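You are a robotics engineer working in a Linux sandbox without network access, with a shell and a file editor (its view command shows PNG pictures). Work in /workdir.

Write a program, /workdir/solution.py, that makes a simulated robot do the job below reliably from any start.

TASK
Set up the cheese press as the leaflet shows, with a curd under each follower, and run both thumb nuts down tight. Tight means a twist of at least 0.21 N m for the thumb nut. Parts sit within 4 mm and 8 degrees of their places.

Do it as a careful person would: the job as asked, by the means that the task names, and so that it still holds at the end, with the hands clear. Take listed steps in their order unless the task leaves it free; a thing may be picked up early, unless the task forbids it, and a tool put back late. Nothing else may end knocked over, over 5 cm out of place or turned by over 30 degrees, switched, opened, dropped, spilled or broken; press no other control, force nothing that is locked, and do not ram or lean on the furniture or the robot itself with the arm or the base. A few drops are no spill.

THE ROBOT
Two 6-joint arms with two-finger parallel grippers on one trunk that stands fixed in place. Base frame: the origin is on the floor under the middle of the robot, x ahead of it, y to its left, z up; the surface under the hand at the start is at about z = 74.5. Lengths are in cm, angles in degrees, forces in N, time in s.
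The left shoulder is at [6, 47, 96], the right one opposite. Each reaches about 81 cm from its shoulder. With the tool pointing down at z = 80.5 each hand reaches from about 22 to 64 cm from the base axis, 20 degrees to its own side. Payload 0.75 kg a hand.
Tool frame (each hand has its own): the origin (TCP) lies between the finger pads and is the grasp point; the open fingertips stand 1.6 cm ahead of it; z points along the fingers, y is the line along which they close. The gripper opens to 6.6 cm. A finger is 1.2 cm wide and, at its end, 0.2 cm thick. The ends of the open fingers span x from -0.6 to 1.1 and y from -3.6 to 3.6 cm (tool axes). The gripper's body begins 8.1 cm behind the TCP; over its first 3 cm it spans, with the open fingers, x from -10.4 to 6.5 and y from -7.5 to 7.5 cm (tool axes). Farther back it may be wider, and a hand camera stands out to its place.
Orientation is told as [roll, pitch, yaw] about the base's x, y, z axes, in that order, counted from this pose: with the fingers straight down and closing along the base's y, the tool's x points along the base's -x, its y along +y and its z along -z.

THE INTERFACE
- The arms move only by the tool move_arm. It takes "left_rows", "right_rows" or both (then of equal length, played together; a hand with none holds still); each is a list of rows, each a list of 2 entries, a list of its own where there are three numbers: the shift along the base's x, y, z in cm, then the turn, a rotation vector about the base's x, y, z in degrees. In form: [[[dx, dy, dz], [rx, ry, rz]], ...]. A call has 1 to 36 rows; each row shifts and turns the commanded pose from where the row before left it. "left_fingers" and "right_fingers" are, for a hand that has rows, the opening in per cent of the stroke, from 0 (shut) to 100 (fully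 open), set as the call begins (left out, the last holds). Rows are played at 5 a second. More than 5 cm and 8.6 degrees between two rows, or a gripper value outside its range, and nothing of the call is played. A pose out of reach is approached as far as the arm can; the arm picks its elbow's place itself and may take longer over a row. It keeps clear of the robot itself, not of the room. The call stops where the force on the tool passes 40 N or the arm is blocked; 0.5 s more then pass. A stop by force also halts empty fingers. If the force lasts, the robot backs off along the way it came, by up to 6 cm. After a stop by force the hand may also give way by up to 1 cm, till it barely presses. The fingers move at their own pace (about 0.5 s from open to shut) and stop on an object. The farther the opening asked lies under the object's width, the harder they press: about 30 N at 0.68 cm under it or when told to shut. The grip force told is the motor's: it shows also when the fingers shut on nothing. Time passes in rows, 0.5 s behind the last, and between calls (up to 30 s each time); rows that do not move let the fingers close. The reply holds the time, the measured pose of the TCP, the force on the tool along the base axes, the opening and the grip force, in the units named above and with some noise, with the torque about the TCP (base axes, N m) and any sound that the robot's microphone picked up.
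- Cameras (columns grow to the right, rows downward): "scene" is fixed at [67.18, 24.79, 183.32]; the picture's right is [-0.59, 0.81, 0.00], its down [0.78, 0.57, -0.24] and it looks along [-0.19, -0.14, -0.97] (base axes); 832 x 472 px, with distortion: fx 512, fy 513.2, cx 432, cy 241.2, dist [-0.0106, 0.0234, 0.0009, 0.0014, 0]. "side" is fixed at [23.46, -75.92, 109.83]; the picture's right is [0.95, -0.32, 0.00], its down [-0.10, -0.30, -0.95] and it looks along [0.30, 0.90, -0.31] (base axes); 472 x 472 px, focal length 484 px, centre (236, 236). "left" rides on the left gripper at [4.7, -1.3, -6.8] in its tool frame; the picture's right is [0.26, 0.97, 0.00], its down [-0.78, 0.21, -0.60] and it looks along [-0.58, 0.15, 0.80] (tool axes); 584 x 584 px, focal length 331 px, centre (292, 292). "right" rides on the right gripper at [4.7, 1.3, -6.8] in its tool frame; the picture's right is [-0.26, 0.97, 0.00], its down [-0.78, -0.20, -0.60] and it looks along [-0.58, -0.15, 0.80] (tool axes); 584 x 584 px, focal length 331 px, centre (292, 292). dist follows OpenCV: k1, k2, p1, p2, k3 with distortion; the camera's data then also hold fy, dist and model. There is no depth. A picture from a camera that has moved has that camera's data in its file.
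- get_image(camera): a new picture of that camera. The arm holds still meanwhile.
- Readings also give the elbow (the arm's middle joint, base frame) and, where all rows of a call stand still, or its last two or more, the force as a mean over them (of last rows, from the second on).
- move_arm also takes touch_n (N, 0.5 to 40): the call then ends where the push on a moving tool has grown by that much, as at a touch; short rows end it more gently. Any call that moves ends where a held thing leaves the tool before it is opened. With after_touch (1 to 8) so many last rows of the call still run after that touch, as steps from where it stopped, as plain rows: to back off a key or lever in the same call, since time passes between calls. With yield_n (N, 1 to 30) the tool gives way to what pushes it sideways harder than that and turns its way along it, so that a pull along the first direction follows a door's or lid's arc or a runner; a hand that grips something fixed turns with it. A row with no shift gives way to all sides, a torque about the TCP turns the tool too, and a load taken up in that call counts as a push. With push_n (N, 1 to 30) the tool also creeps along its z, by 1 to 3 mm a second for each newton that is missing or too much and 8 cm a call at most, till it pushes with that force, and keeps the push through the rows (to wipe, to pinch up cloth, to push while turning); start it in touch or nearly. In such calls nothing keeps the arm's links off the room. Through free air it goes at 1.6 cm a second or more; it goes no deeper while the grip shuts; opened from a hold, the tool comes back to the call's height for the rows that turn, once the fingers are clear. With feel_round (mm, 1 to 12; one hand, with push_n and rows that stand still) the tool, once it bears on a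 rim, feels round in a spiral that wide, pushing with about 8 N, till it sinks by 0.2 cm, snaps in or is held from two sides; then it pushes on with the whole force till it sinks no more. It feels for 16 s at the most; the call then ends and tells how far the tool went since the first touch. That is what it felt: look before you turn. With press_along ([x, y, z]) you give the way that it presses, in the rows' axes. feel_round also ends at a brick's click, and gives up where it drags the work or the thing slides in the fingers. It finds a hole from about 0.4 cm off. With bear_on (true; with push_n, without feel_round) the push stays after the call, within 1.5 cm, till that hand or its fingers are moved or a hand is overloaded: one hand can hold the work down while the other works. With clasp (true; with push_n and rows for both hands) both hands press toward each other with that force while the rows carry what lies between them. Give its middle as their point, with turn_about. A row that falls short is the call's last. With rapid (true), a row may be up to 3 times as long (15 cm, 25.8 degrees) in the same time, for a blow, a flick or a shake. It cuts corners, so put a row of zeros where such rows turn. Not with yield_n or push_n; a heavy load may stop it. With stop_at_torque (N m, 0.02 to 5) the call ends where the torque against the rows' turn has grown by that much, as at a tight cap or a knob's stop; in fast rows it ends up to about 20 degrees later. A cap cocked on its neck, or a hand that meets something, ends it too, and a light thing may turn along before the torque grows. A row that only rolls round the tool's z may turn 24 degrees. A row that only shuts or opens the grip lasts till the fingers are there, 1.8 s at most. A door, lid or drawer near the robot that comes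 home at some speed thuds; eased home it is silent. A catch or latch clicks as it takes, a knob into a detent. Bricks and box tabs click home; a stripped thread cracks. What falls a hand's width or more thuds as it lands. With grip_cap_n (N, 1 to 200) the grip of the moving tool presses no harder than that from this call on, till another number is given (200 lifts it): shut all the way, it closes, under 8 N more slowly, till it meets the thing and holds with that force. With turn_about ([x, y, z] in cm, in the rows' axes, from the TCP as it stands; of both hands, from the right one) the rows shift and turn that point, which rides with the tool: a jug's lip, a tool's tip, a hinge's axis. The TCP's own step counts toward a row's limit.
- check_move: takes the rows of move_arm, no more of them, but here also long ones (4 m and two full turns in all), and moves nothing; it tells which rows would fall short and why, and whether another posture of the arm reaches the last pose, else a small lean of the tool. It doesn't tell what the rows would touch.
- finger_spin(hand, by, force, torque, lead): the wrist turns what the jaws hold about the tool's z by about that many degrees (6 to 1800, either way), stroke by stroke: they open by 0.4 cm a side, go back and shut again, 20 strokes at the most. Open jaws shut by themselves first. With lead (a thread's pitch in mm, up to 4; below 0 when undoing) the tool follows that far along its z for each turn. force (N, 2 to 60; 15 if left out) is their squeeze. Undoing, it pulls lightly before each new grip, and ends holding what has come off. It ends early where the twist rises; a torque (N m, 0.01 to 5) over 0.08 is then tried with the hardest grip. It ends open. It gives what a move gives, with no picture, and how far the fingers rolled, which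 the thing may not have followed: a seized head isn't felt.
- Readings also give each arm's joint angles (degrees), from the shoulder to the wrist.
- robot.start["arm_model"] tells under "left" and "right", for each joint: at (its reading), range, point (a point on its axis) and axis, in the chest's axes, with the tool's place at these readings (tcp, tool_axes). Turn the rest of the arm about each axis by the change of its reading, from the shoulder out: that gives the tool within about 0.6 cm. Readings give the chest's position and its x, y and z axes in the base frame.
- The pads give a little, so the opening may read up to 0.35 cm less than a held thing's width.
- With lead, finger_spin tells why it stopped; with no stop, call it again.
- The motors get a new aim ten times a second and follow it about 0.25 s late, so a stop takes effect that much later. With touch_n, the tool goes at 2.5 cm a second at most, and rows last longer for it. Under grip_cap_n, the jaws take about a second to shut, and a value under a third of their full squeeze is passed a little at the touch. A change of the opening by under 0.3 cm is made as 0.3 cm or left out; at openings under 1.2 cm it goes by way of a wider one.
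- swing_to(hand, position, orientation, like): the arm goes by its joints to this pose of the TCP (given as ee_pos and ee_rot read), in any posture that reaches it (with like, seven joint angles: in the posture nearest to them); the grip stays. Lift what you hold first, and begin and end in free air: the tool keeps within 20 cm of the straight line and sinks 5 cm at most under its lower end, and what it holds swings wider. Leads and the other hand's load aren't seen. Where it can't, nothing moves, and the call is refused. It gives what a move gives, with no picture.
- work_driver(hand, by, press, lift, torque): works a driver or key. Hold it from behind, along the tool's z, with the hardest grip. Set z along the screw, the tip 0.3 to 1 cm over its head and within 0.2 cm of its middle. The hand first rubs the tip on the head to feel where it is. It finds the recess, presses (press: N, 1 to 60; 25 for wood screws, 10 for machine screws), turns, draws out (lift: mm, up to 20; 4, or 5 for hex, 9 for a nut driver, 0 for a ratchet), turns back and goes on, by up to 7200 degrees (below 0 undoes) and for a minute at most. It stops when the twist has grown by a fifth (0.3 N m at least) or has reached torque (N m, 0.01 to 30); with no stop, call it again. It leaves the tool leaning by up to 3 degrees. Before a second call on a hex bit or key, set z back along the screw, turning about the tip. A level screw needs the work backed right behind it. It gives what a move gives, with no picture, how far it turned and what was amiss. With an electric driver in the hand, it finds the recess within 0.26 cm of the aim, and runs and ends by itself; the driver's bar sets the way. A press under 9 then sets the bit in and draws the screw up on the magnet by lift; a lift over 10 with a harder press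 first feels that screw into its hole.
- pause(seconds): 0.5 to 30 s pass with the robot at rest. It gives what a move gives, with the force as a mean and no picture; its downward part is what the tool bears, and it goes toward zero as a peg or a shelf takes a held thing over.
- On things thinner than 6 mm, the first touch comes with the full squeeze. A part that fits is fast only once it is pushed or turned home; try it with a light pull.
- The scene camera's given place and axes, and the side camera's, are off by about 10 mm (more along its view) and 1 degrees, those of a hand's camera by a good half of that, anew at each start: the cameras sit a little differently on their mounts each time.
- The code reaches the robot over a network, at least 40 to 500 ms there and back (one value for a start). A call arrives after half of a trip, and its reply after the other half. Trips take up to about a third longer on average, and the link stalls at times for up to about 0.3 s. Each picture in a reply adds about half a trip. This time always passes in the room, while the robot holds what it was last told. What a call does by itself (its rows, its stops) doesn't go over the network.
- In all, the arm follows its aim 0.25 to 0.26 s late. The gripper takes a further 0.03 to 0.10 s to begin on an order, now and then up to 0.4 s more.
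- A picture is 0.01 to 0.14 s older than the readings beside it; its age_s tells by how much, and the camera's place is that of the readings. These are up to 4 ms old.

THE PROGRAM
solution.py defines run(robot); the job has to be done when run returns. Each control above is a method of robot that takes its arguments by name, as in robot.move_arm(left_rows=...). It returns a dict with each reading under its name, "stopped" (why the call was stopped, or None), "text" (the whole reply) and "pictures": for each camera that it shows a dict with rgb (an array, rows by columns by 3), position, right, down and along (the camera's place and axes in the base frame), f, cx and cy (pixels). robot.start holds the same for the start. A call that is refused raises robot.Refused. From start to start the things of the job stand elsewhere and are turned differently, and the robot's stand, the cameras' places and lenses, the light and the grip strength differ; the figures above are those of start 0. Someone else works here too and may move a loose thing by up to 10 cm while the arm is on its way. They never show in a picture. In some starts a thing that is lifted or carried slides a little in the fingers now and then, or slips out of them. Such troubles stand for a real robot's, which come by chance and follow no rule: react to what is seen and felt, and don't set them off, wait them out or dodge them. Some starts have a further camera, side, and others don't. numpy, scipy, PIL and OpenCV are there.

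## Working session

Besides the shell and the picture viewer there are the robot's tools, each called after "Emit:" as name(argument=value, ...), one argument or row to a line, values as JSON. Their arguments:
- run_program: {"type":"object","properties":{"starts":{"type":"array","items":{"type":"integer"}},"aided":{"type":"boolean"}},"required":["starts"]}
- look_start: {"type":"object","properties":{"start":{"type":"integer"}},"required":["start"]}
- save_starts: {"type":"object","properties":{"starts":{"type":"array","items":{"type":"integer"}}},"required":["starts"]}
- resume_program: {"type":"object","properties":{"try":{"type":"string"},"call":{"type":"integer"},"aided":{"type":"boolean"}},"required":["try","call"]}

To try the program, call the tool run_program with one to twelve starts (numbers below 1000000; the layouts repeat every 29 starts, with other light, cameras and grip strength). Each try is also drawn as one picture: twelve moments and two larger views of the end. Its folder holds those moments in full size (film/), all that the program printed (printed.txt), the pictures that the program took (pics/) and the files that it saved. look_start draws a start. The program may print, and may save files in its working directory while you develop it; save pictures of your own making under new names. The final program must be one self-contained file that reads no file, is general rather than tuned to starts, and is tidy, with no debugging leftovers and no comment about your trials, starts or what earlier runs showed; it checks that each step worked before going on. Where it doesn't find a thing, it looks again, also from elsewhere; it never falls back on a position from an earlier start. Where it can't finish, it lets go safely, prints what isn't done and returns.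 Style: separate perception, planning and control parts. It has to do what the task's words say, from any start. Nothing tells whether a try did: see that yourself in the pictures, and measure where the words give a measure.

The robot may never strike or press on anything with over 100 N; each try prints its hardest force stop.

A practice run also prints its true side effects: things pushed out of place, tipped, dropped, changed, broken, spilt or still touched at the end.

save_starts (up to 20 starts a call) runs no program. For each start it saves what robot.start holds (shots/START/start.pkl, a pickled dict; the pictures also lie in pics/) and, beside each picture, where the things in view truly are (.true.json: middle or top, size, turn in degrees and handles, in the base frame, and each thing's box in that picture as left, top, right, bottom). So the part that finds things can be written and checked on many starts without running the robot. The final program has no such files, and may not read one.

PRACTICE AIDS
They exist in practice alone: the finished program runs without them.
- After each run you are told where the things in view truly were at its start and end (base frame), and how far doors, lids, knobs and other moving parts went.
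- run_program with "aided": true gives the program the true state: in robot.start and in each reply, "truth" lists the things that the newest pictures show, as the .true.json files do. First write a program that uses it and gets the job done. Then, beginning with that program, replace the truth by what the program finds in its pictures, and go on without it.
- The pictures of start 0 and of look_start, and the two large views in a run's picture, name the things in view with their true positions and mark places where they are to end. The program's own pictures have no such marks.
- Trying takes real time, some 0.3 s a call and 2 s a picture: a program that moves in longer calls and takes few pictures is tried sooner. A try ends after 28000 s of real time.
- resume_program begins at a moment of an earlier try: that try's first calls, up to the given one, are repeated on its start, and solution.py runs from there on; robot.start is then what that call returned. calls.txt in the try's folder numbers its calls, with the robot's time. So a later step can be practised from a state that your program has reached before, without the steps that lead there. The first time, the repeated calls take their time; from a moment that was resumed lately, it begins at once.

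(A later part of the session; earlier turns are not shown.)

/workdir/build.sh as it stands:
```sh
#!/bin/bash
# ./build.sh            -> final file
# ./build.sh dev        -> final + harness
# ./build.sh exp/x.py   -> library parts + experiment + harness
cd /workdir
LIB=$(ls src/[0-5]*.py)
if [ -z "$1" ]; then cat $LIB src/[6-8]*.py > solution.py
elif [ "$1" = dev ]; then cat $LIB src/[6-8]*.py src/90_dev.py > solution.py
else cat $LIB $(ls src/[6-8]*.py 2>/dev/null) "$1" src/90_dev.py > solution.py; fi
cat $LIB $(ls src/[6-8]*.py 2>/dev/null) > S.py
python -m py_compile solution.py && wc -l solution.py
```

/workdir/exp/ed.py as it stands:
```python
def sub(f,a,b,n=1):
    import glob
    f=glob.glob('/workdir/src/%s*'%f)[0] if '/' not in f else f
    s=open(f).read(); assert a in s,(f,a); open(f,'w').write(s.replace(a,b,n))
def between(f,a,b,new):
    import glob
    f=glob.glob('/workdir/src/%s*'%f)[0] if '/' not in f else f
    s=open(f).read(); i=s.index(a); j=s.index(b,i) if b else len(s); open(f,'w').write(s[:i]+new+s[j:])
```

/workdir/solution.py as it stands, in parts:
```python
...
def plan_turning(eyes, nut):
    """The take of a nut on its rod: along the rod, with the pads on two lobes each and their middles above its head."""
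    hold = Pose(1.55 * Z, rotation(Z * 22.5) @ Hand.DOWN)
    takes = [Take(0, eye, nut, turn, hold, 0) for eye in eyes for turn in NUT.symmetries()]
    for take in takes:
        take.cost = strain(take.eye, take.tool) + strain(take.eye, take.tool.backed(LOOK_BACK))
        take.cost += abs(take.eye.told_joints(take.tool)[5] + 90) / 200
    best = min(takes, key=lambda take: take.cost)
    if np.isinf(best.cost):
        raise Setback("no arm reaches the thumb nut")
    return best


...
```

View /workdir/v/a.png

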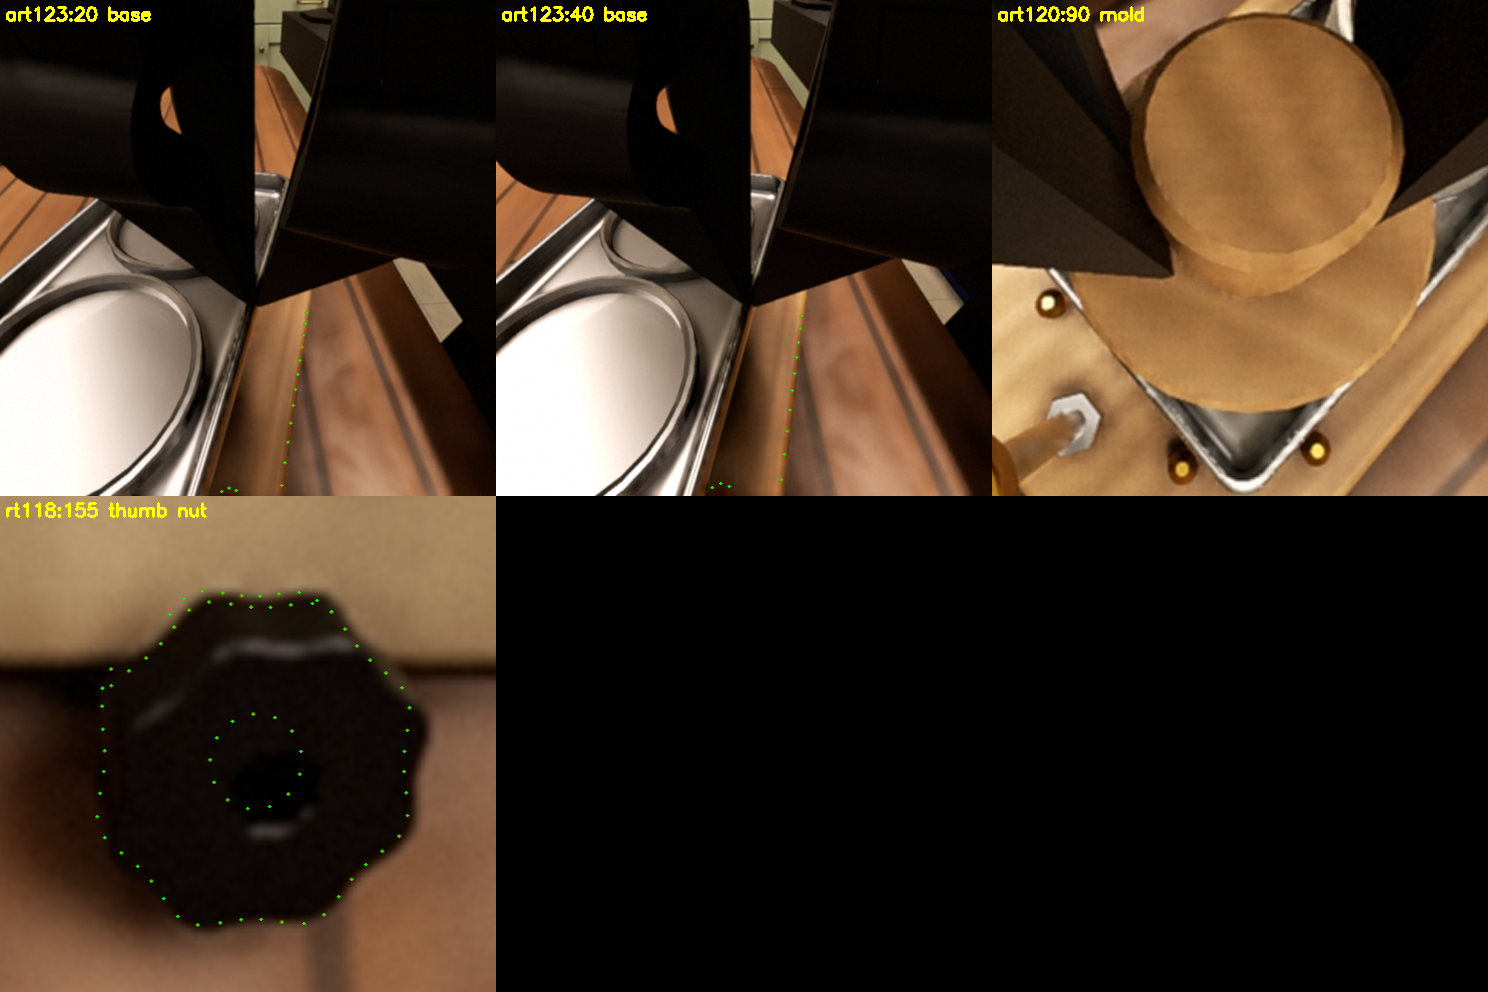

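```bash
cd /workdir && cat src/25_fit.py; sed -n 100,215p src/40_planning.py
```

```text
class Thing:
    """A part of some kind at a pose."""

    def __init__(self, kind, pose):
        self.kind, self.shape, self.pose = kind, kind.shape, pose

    @property
    def middle(self):
        return self.pose(self.shape.middle)

    def distance(self, points):
        return self.shape.distance(self.pose.local(points))

    def gap(self, other):
        """How far apart two things are; negative if they cut into each other."""
        return min(a.distance(b.pose(b.shape.skin)).min() for a, b in ((self, other), (other, self)))

    def hides(self, eye, points, flare=0.0):
        """Which points lie behind this thing for the eye, or within an angle, flare (radians), of its outline."""
        rays = unit(eye - points)
        passing = np.einsum("ni,ni->n", self.middle - points, rays)
        near = np.flatnonzero(norm(points + np.maximum(passing, 0)[:, None] * rays - self.middle) < self.shape.radius)
        hidden = np.zeros(len(points), bool)
        if len(near):
            first = np.maximum(passing[near] - self.shape.radius, 0.12)
            last = np.minimum(passing[near] + self.shape.radius, norm(eye - points[near]))
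            steps = first[:, None] + np.maximum(last - first, 0)[:, None] * np.linspace(0, 1, 28) ** 1.5
            gaps = self.distance(points[near, None] + steps[..., None] * rays[near, None])
            hidden[near] = np.any(gaps < flare * np.minimum(steps, 9) - 0.025, axis=1)
        return hidden


def visible_edges(view, thing, others):
    """The thing's edge points and tangents, in its own frame, that the view shows."""
    points, tangents = thing.shape.edges(thing.pose.local(view.camera.p))
    world = thing.pose(points)
    keep = np.flatnonzero(view.shows(world))
    for blocker in [thing, *others, *view.held]:
        keep = keep[~blocker.hides(view.camera.p, world[keep], 0.03 * (blocker is not thing))]
    return points[keep], tangents[keep]


def find_edges(view, pixels, tangents, reach):
    """For each pixel, how far along its normal the likeliest edge lies, and how clear it is (0 to 1)."""
    normals = tangents[:, ::-1] * [1, -1]
    offsets = np.arange(-int(2 * reach) - 2, int(2 * reach) + 3)
    line = pixels[:, None] + offsets[:, None] * normals[:, None]
    places = np.concatenate([line + along * tangents[:, None] for along in (-1.3, 0, 1.3)]).astype(np.float32)
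    colours = cv2.remap(view.rgb, places, None, cv2.INTER_LINEAR, borderMode=cv2.BORDER_REPLICATE)
    colours = colours.reshape(3, len(pixels), -1, 3).mean(0, dtype=np.float32)
    slope = norm(colours[:, 2:] - colours[:, :-2])
    before, here, after = slope[:, :-2], slope[:, 1:-1], slope[:, 2:]
    places = offsets[2:-2] + 0.5 * (after - before) / np.maximum(2 * here - before - after, 1e-3)
    clear = np.where((here >= before) & (here >= after), here ** 2 / (here ** 2 + 35.0 ** 2), 0)
    best = np.argmax(clear * np.exp(-0.5 * (np.clip(places, -50, 50) / reach) ** 2), axis=1)
    rows = np.arange(len(pixels))
    return np.where(clear[rows, best] > 0, places[rows, best], 0), clear[rows, best], normals


COMPASS = np.array([rotation(Z * yaw) @ X for yaw in range(0, 180, 30)])


class Guess:
    """A pose that is expected, and how far a point of the part, the pivot, may shift and turn from it along some axes."""

    def __init__(self, pose, shift, turn, pivot, axes=np.eye(3)):
        self.pose, self.pivot, self.doubt = pose, pivot, 2 * np.max(shift)
        self.scale = np.kron(np.eye(2), axes.T) / np.r_[np.ones(3) * shift, np.ones(3) * turn][:, None]

    @classmethod
    def vague(cls, kind, pose, doubt):
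        """For a part that may lie anyhow near a pose."""
        turn = np.degrees(doubt / kind.shape.radius)
        if kind.flat:
            return cls(level_pose([*pose.p[:2], TABLE_Z], pose.yaw), (doubt, doubt, 0.25), (0.4, 0.4, turn), kind.shape.middle)
        return cls(pose, doubt, turn, kind.shape.middle)

    @classmethod
    def resting(cls, thing, doubt):
        """For a thing that stands where it was seen or put, give or take doubt."""
        turn = min(np.degrees(doubt / 2 / thing.shape.radius), 4)
        tilt = 0.25 if thing.kind.flat else min(turn, 2)
        return cls(thing.pose, (doubt / 2, doubt / 2, min(doubt / 2, 0.15)), (tilt, tilt, turn), thing.shape.middle)

    @classmethod
    def held(cls, thing, tool):
        """For a thing between the pads, along which it may slide and turn. They also square a pan's wall and a nut's lobes."""
        across = tool.R[:, 1]
        along = thing.pose.R[:, 0] if thing.kind.period == OBLONG else unit(np.cross(across, thing.pose.axis))
        turn = (5 if thing.kind is PAN else 1.5, 2, 8 if thing.kind is NUT else 1)
        return cls(thing.pose, (0.15, 0.08, 0.15), turn, thing.pose.local(tool.p), np.c_[along, across, np.cross(along, across)])

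    def variants(self):
        """Guesses round this one, each off in one way."""
        changes = 1.5 * np.linalg.inv(self.scale).T
        for change in (*changes, *-changes):
            variant = copy.copy(self)
            variant.pose = self.pose.turned(change[3:], self.pose(self.pivot)).shifted(change[:3])
            yield variant

    def departure(self, pose):
        return self.scale @ np.r_[pose(self.pivot) - self.pose(self.pivot), rotation_vector(pose.R @ self.pose.R.T)]

    def surprise(self, pose):
        """How much more support a pose needs than the expected one."""
        return min(0.03 * np.log1p(self.departure(pose) ** 2).sum(), 0.28)


def fit(kind, pose, views, others=(), doubt=0.8, guess=None):
    """Moves a part until its edges lie on those of the pictures.

    doubt is how far off it may be at first. Returns the pose and its support: the share of its
    edges that the pictures bear out, for the direction of edges where that is least. With a
    guess, which draws the part toward it, a direction without any edges does not count.
    """
    prior = guess or Guess.vague(kind, pose, 2 * doubt + 0.4)
    reaches = np.geomspace(doubt, 0.03, 4 + int(2.2 * np.log2(doubt / 0.03)))
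    for step, reach in enumerate(reaches):
        if step % 4 == 0:
            seen = [(view, *visible_edges(view, Thing(kind, pose), others)) for view in views]
            seen = [entry for entry in seen if len(entry[1]) > 3]
        if not seen:
            return pose, 0.0
        pivot, slopes, misses, weights, agree = pose(prior.pivot), [], [], [], []
        for view, points, tangents in seen:
            world = pose(points)
            pixels, *nudged = view.project(world + 0.01 * np.r_[[0 * X], np.eye(3)][:, None])
            gradient = (np.stack(nudged, -1) - pixels[..., None]) / 0.01
            pixels_per_cm = view.f[0] / np.median(norm(world - view.camera.p))
            width = np.clip(reach * pixels_per_cm, 1.0, 14)
            miss, clear, normals = find_edges(view, pixels, unit(np.einsum("nij,nj->ni", gradient, tangents @ pose.R.T)), width)
            push = np.einsum("ni,nij->nj", normals, gradient)
            slopes.append(np.c_[push, np.radians(np.cross(world - pivot, push))] / width)
            misses.append(miss / width)
            weights.append(clear)
            agree.append(clear * np.exp(-0.5 * (miss / max(1.2, 0.04 * pixels_per_cm)) ** 2))
        slopes, misses, weights, agree = np.vstack(slopes), *map(np.concatenate, (misses, weights, agree))
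        stiffness, change = (1 + len(misses) / 25) * prior.scale.T, np.zeros(6)
        for _ in range(3):
            trust = weights / (1 + ((misses - slopes @ change) / 0.7) ** 2) ** 2
            change = np.linalg.solve((slopes.T * trust) @ slopes + stiffness @ prior.scale,
                                     slopes.T @ (trust * misses) - stiffness @ prior.departure(pose))
        pose = pose.turned(change[3:], pivot).shifted(change[:3])
    ways, unseen = (unit(slopes[:, :3]) @ COMPASS.T) ** 4, 0.02 * len(agree) + 2
    support = ((agree @ ways + unseen * agree.mean() * bool(guess)) / (ways.sum(0) + unseen)).min()
    return pose, support * min(len(agree) / 12, 1)
    """One attitude of the tool on a part. Its holds are (cost, the tool's pose in the part's frame)."""

    def __init__(self, grip, heading, pitch, roll, slide):
        R = rotation(X * (grip.side + roll)) @ rotation(Z * heading) @ Hand.DOWN @ rotation(Y * pitch)
        self.risk = abs(roll) / 8 + (roll / 15) ** 2 + (slide / 3) ** 2
        self.hold = Pose(grip.point + X * slide - R @ grip.pad, R)
        overlap = grip.depth + min(0, 0.5 - grip.width / 2 * np.sin(np.radians(abs(roll))))
        self.holds = [(12 * (min(grip.depth, 0.6) - min(overlap - back, 0.6)) ** 2 + abs(back), self.hold.backed(back))
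                      for back in np.arange(-0.6, 0.5, 0.15) if 0.05 < overlap - back < grip.depth + 0.01]


GRIPS = {
    BASE: Grip((ROD_X, 0, 10.8), 0.9, 2.0, 1.8, 30, 75, headings=range(0, 360, 15)),
    PAN: Grip((0, 4.36, 0.95), 0.45, 0.2, 1.7, 30, 60, 30, 10, headings=(0, 180)),
    MOLD: Grip((0, 2.95, 5.1), 0.8, 0.3, 1.8, 20, 45, headings=(0, 180)),
    CURD: Grip((0, 0, 3.1), 0.6, 5.3, 1.3, 3, 60, step=10, give=0.6),
    FOLLOWER: Grip((0, 0, 3.2), 1.2, 2.6, 1.6, 30, 60),
    BAR: Grip((0, 0, 0.8), 0.55, 3.38, 1.2, 30, 50, 45, 10, slides=(0, -2, 2, -4, 4, -6, 6, -7.5, 7.5, -9, 9)),
    SPRING: Grip((0, 0, 1.7), 0.6, 1.9, 1.3, 20, 60),
    NUT: Grip((0, 0, 1.1), 0.7, 3.0, 1.4, 30, 60, headings=(7.5, 22.5, 37.5), across=0),
}
BAR_BY_FACES = Grip((0, 0.5, 0.8), 0.8, 1.6, 2.2, 30, 30, 30, 10, (0, 180), slides=(0, -3, 3, -6, 6, -8, 8), side=-90)
BAR_TIPPED = [a @ Pose().turned(X * 45, -1.69 * Y) @ b for a, b in itertools.product(BAR.symmetries(flips=False), repeat=2)]
LOOK_BACK, HOVER, RELEASE = 7.0, 3.0, 0.8
NUT_TRAVEL, PITCH, TIGHT = 0.76, 0.125, 0.21
NUT_RUN = 360 * NUT_TRAVEL / PITCH


def grips_for(kind):
    return [GRIPS[kind]] + [BAR_BY_FACES] * (kind is BAR)


def grip_at(kind, hold):
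    """The grip that the fingers have on a part at a hold."""
    return BAR_BY_FACES if kind is BAR and abs(hold.R[2, 1]) > 0.8 else GRIPS[kind]


class Seat:
    """Where a part belongs: at an offset from the part in another seat, its host, or from the origin.

    The part meets the first edge entry above that place. The tool may lean by lean at most.
    run is the angle by which a nut has been turned down there.
    """

    def __init__(self, kind, host, offset, entry, lean=90):
        self.kind, self.host, self.offset, self.entry, self.lean = kind, host, offset, entry, lean
        self.part, self.run = None, 0.0

    @property
    def pose(self):
        """The part's level pose there, right under the mouth through which it goes in."""
        place = self.offset if self.host is None else self.host.part.pose @ self.offset
        return level_pose(place(Z * self.entry) - Z * self.entry, place.yaw)

    def holds(self, pose):
        """Whether a part at a pose sits here. A nut may be anywhere on its thread; a curd need not be round."""
        pose, slack = self.kind.nearest(pose, self.pose), {CURD: 3, NUT: 1.6}.get(self.kind, 1)
        off = self.pose.local(pose(self.kind.shape.middle)) - self.kind.shape.middle
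        turn = abs(wrap(pose.yaw - self.pose.yaw)) if self.kind.period == OBLONG else 0
        height = max(off[2], -off[2] - NUT_TRAVEL * (self.kind is NUT))
        return norm(off[:2]) < 0.8 and max(height / 0.45, pose.tilt / (3.5 if self.kind is PAN else 6), turn / 6) < slack

    def is_blocked_by(self, thing):
        """Whether a thing lies in this place or in the way into it."""
        return any(thing.gap(Thing(self.kind, self.pose.shifted(Z * up))) < -0.1 for up in np.arange(0, self.entry + 0.5, 0.5))

    def turns(self, take):
        """The poses, from this place, in which a part may be let go. A bar held by its faces is tipped, so that it falls flat."""
        if take.grip is BAR_BY_FACES:
            return [] if self.host else BAR_TIPPED
        return self.kind.symmetries(flips=False) if 180 - take.hold.tilt <= self.lean else []

    def release(self, turn, hold):
        """How high above its place the part is let go, so that the fingers stay off a bare top or a mold's rim."""
        lowest = (turn @ hold)(Hand.points(grip_at(self.kind, hold).width + RELEASE)[0])[:, 2].min()
        if self.host is None:
            return max(0, 0.2 - lowest)
        return max(0, self.entry + 0.65 - lowest) if self.kind is CURD else 0


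class Press:
    """The base, and the seats of the other parts in the leaflet's order."""

    def __init__(self, base):
        def pair(kind, x, z, entry, **options):
            return [Seat(kind, stand, Pose((end * x, 0, z)), entry, **options) for end in ENDS]

        stand = Seat(BASE, None, base.pose, 0)
        stand.part = self.base = base
        curd_top = MOLD_FLOOR + CURD.shape.height
        knob_top = DECK + PAN_FLOOR + curd_top + FOLLOWER.shape.height
        bar_top = knob_top + BAR.shape.height
        molds = pair(MOLD, RING_X, DECK + PAN_FLOOR, 0.9)
        self.seats = [Seat(PAN, stand, Pose(Z * DECK), 0.92),
                      *molds,
                      *[Seat(CURD, mold, Pose(Z * MOLD_FLOOR), MOLD.shape.height - MOLD_FLOOR) for mold in molds],
                      *[Seat(FOLLOWER, mold, Pose(Z * curd_top), MOLD.shape.height - curd_top) for mold in molds],
                      Seat(BAR, stand, Pose(Z * knob_top), ROD_TOP - knob_top),
                      *pair(SPRING, ROD_X, bar_top, ROD_TOP - bar_top),
                      *pair(NUT, ROD_X, ROD_TOP - 0.45, 0.45, lean=6)]

    def parts(self):
        return [self.base] + [seat.part for seat in self.seats if seat.part]

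    def vacant(self):
        return [seat for seat in self.seats if not seat.part]

    def shows(self, seat):
        """Whether a seat holds a part with no other over it."""
        later = [other for other in self.seats[self.seats.index(seat) + 1:] if other.part]
        return seat.part and all(norm((other.pose.p - seat.pose.p)[:2]) > max(other.kind.shape.radius, seat.kind.shape.radius) for other in later)

    def move_to(self, pose):
        """Gives the base a new pose; what is seated goes along."""
        for part in self.parts()[1:]:
            part.pose = pose @ self.base.pose.inverse() @ part.pose
```

```bash
cd /workdir && grep -n -A45 "^def refit" src/*.py | cut -d- -f3- | head -5; grep -h -E "fit#[0-9]+ (base|mold|bar|spring) .*FAILED" runs/0{2,3,4}*/dev.txt | awk '{print $2,$3,$4,$5}' | sort | uniq -c | sort -k2,2 | tr '\n' ';'; ls runs | cut -d_ -f1 | uniq -c | awk '$1>5' | tr '\n' ' '
```

```text
src/30_search.py:230:def refit(kind, guess, views, others, need, fixed=False):
    """The pose of a known part as the views show it, or None if none finds the support that it needs."""
    fits = [(pose, support, guess.surprise(pose)) for pose, support in candidates(kind, guess, views, others, fixed)]
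    worth = {pose: support - surprise for pose, support, surprise in fits if support > need + 0.4 * surprise}
    return max(worth, key=worth.get, default=None)
      1 bar n1 sup 0.06;      1 bar n1 sup 0.08;      1 bar n1 sup 0.34;      1 bar n2 sup 0.28;      1 bar n4 sup 0.18;      1 bar n4 sup 0.24;      1 bar n4 sup 0.25;      1 bar n5 sup 0.16;      1 bar n5 sup 0.19;      1 bar n5 sup 0.36;      1 bar n6 sup 0.12;      1 bar n6 sup 0.15;      1 bar n6 sup 0.16;      1 bar n6 sup 0.28;      1 bar n6 sup 0.40;      2 bar n4 sup 0.17;      2 bar n6 sup 0.20;      4 bar n6 sup 0.19;      1 base n1 sup 0.07;      1 base n1 sup 0.12;      1 base n1 sup 0.14;      1 base n1 sup 0.19;      1 base n1 sup 0.21;      1 base n1 sup 0.22;      1 base n1 sup 0.31;      1 base n2 sup 0.07;      1 base n2 sup 0.19;      1 base n5 sup 0.10;      1 base n6 sup 0.09;      1 base n6 sup 0.11;      2 base n1 sup 0.20;      2 base n1 sup 0.23;      2 base n2 sup 0.18;      2 base n5 sup 0.07;      5 base n6 sup 0.08;      6 base n6 sup 0.07;      1 mold n1 sup 0.00;      1 mold n1 sup 0.02;      1 mold n1 sup 0.08;      1 mold n1 sup 0.09;      1 mold n1 sup 0.16;      1 mold n1 sup 0.20;      1 mold n2 sup 0.00;      1 mold n2 sup 0.17;      1 mold n4 sup 0.00;      1 mold n4 sup 0.33;      1 mold n5 sup 0.07;      1 mold n5 sup 0.10;      1 mold n5 sup 0.11;      1 mold n5 sup 0.13;      1 mold n5 sup 0.26;      1 mold n5 sup 0.37;      1 mold n5 sup 0.38;      1 mold n6 sup 0.09;      1 mold n6 sup 0.12;      1 mold n6 sup 0.41;      1 mold n6 sup 0.45;      2 mold n4 sup 0.09;      2 mold n5 sup 0.41;      2 mold n6 sup 0.00;      2 mold n6 sup 0.04;      2 mold n6 sup 0.05;      2 mold n6 sup 0.36;      2 mold n6 sup 0.42;      2 mold n6 sup 0.43;      3 mold n5 sup 0.06;      3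 mold n6 sup 0.37;      4 mold n5 sup 0.08;      4 mold n6 sup 0.07;      4 mold n6 sup 0.40;      5 mold n6 sup 0.06;      5 mold n6 sup 0.08;      5 mold n6 sup 0.10;      1 spring n1 sup 0.01;      1 spring n1 sup 0.03;      1 spring n1 sup 0.04;      1 spring n1 sup 0.06;      1 spring n1 sup 0.21;      1 spring n2 sup 0.06;      1 spring n3 sup 0.11;      1 spring n3 sup 0.13;      1 spring n3 sup 0.17;      1 spring n3 sup 0.26;      1 spring n3 sup 0.27;      1 spring n4 sup 0.16;      1 spring n4 sup 0.17;      1 spring n4 sup 0.22;      1 spring n4 sup 0.39;      1 spring n6 sup 0.07;      1 spring n6 sup 0.13;      1 spring n6 sup 0.19;      1 spring n6 sup 0.21;      1 spring n6 sup 0.29;      1 spring n6 sup 0.32;      1 spring n6 sup 0.36;      1 spring n6 sup 0.37;      1 spring n6 sup 0.41;      1 spring n6 sup 0.44;     12 011       6 027      12 028      12 031      12 033      12 035      12 036      12 041      12 047 
```

```bash
cd /workdir && export OMP_NUM_THREADS=1 && PYTHONPATH=exp python - <<'E'
from ed import *
sub('40','''along the rod, with the pads on two lobes each and their middles above its head."""''','''along the rod, with the front half of each pad on two lobes."""''')
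E
./build.sh && python exp/lint.py solution.py && rm -rf src_048 && cp -r src src_048 && md5sum solution.py && sed -n 1,40p solution.py && grep -n -E "open\(|pickle|truth|dbg|start [0-9]|TODO|import " solution.py; grep -n "#" solution.py | grep -v "=====" 
```

```text
2355 solution.py
longest 146
3aaa68e48e5fc83cd35fcbc7b17b637c  solution.py
"""Sets up the cheese press: pan, molds, curds, followers, bar, springs, thumb nuts.

The file has five parts: geometry, perception, planning, control and the job itself.
Lengths are in cm, angles in degrees, places in the robot's base frame.
"""
import copy
import functools
import itertools

import cv2
import numpy as np
from scipy.interpolate import interp1d
from scipy.sparse import coo_matrix
from scipy.sparse.csgraph import connected_components
from scipy.spatial import ConvexHull
from scipy.spatial.distance import cdist
from scipy.spatial.transform import Rotation

# ======================================================================================
# GEOMETRY: poses, the arms' kinematics and the shapes of the parts
# ======================================================================================

X, Y, Z = np.eye(3)
HANDS = ("left", "right")
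TABLE_Z = 74.5


def vec(*values):
    return np.array(values, float)


def norm(v):
    return np.linalg.norm(v, axis=-1)


def unit(v):
    return v / np.maximum(norm(v), 1e-9)[..., None]


def rotation(vector):
6:import copy
7:import functools
8:import itertools
10:import cv2
11:import numpy as np
12:from scipy.interpolate import interp1d
13:from scipy.sparse import coo_matrix
14:from scipy.sparse.csgraph import connected_components
15:from scipy.spatial import ConvexHull
16:from scipy.spatial.distance import cdist
17:from scipy.spatial.transform import Rotation
20:# GEOMETRY: poses, the arms' kinematics and the shapes of the parts
447:# PERCEPTION
1087:# PLANNING: room, grasps, routes and places
1655:# CONTROL: the arms, and the skills made of their moves
2229:# THE JOB
```

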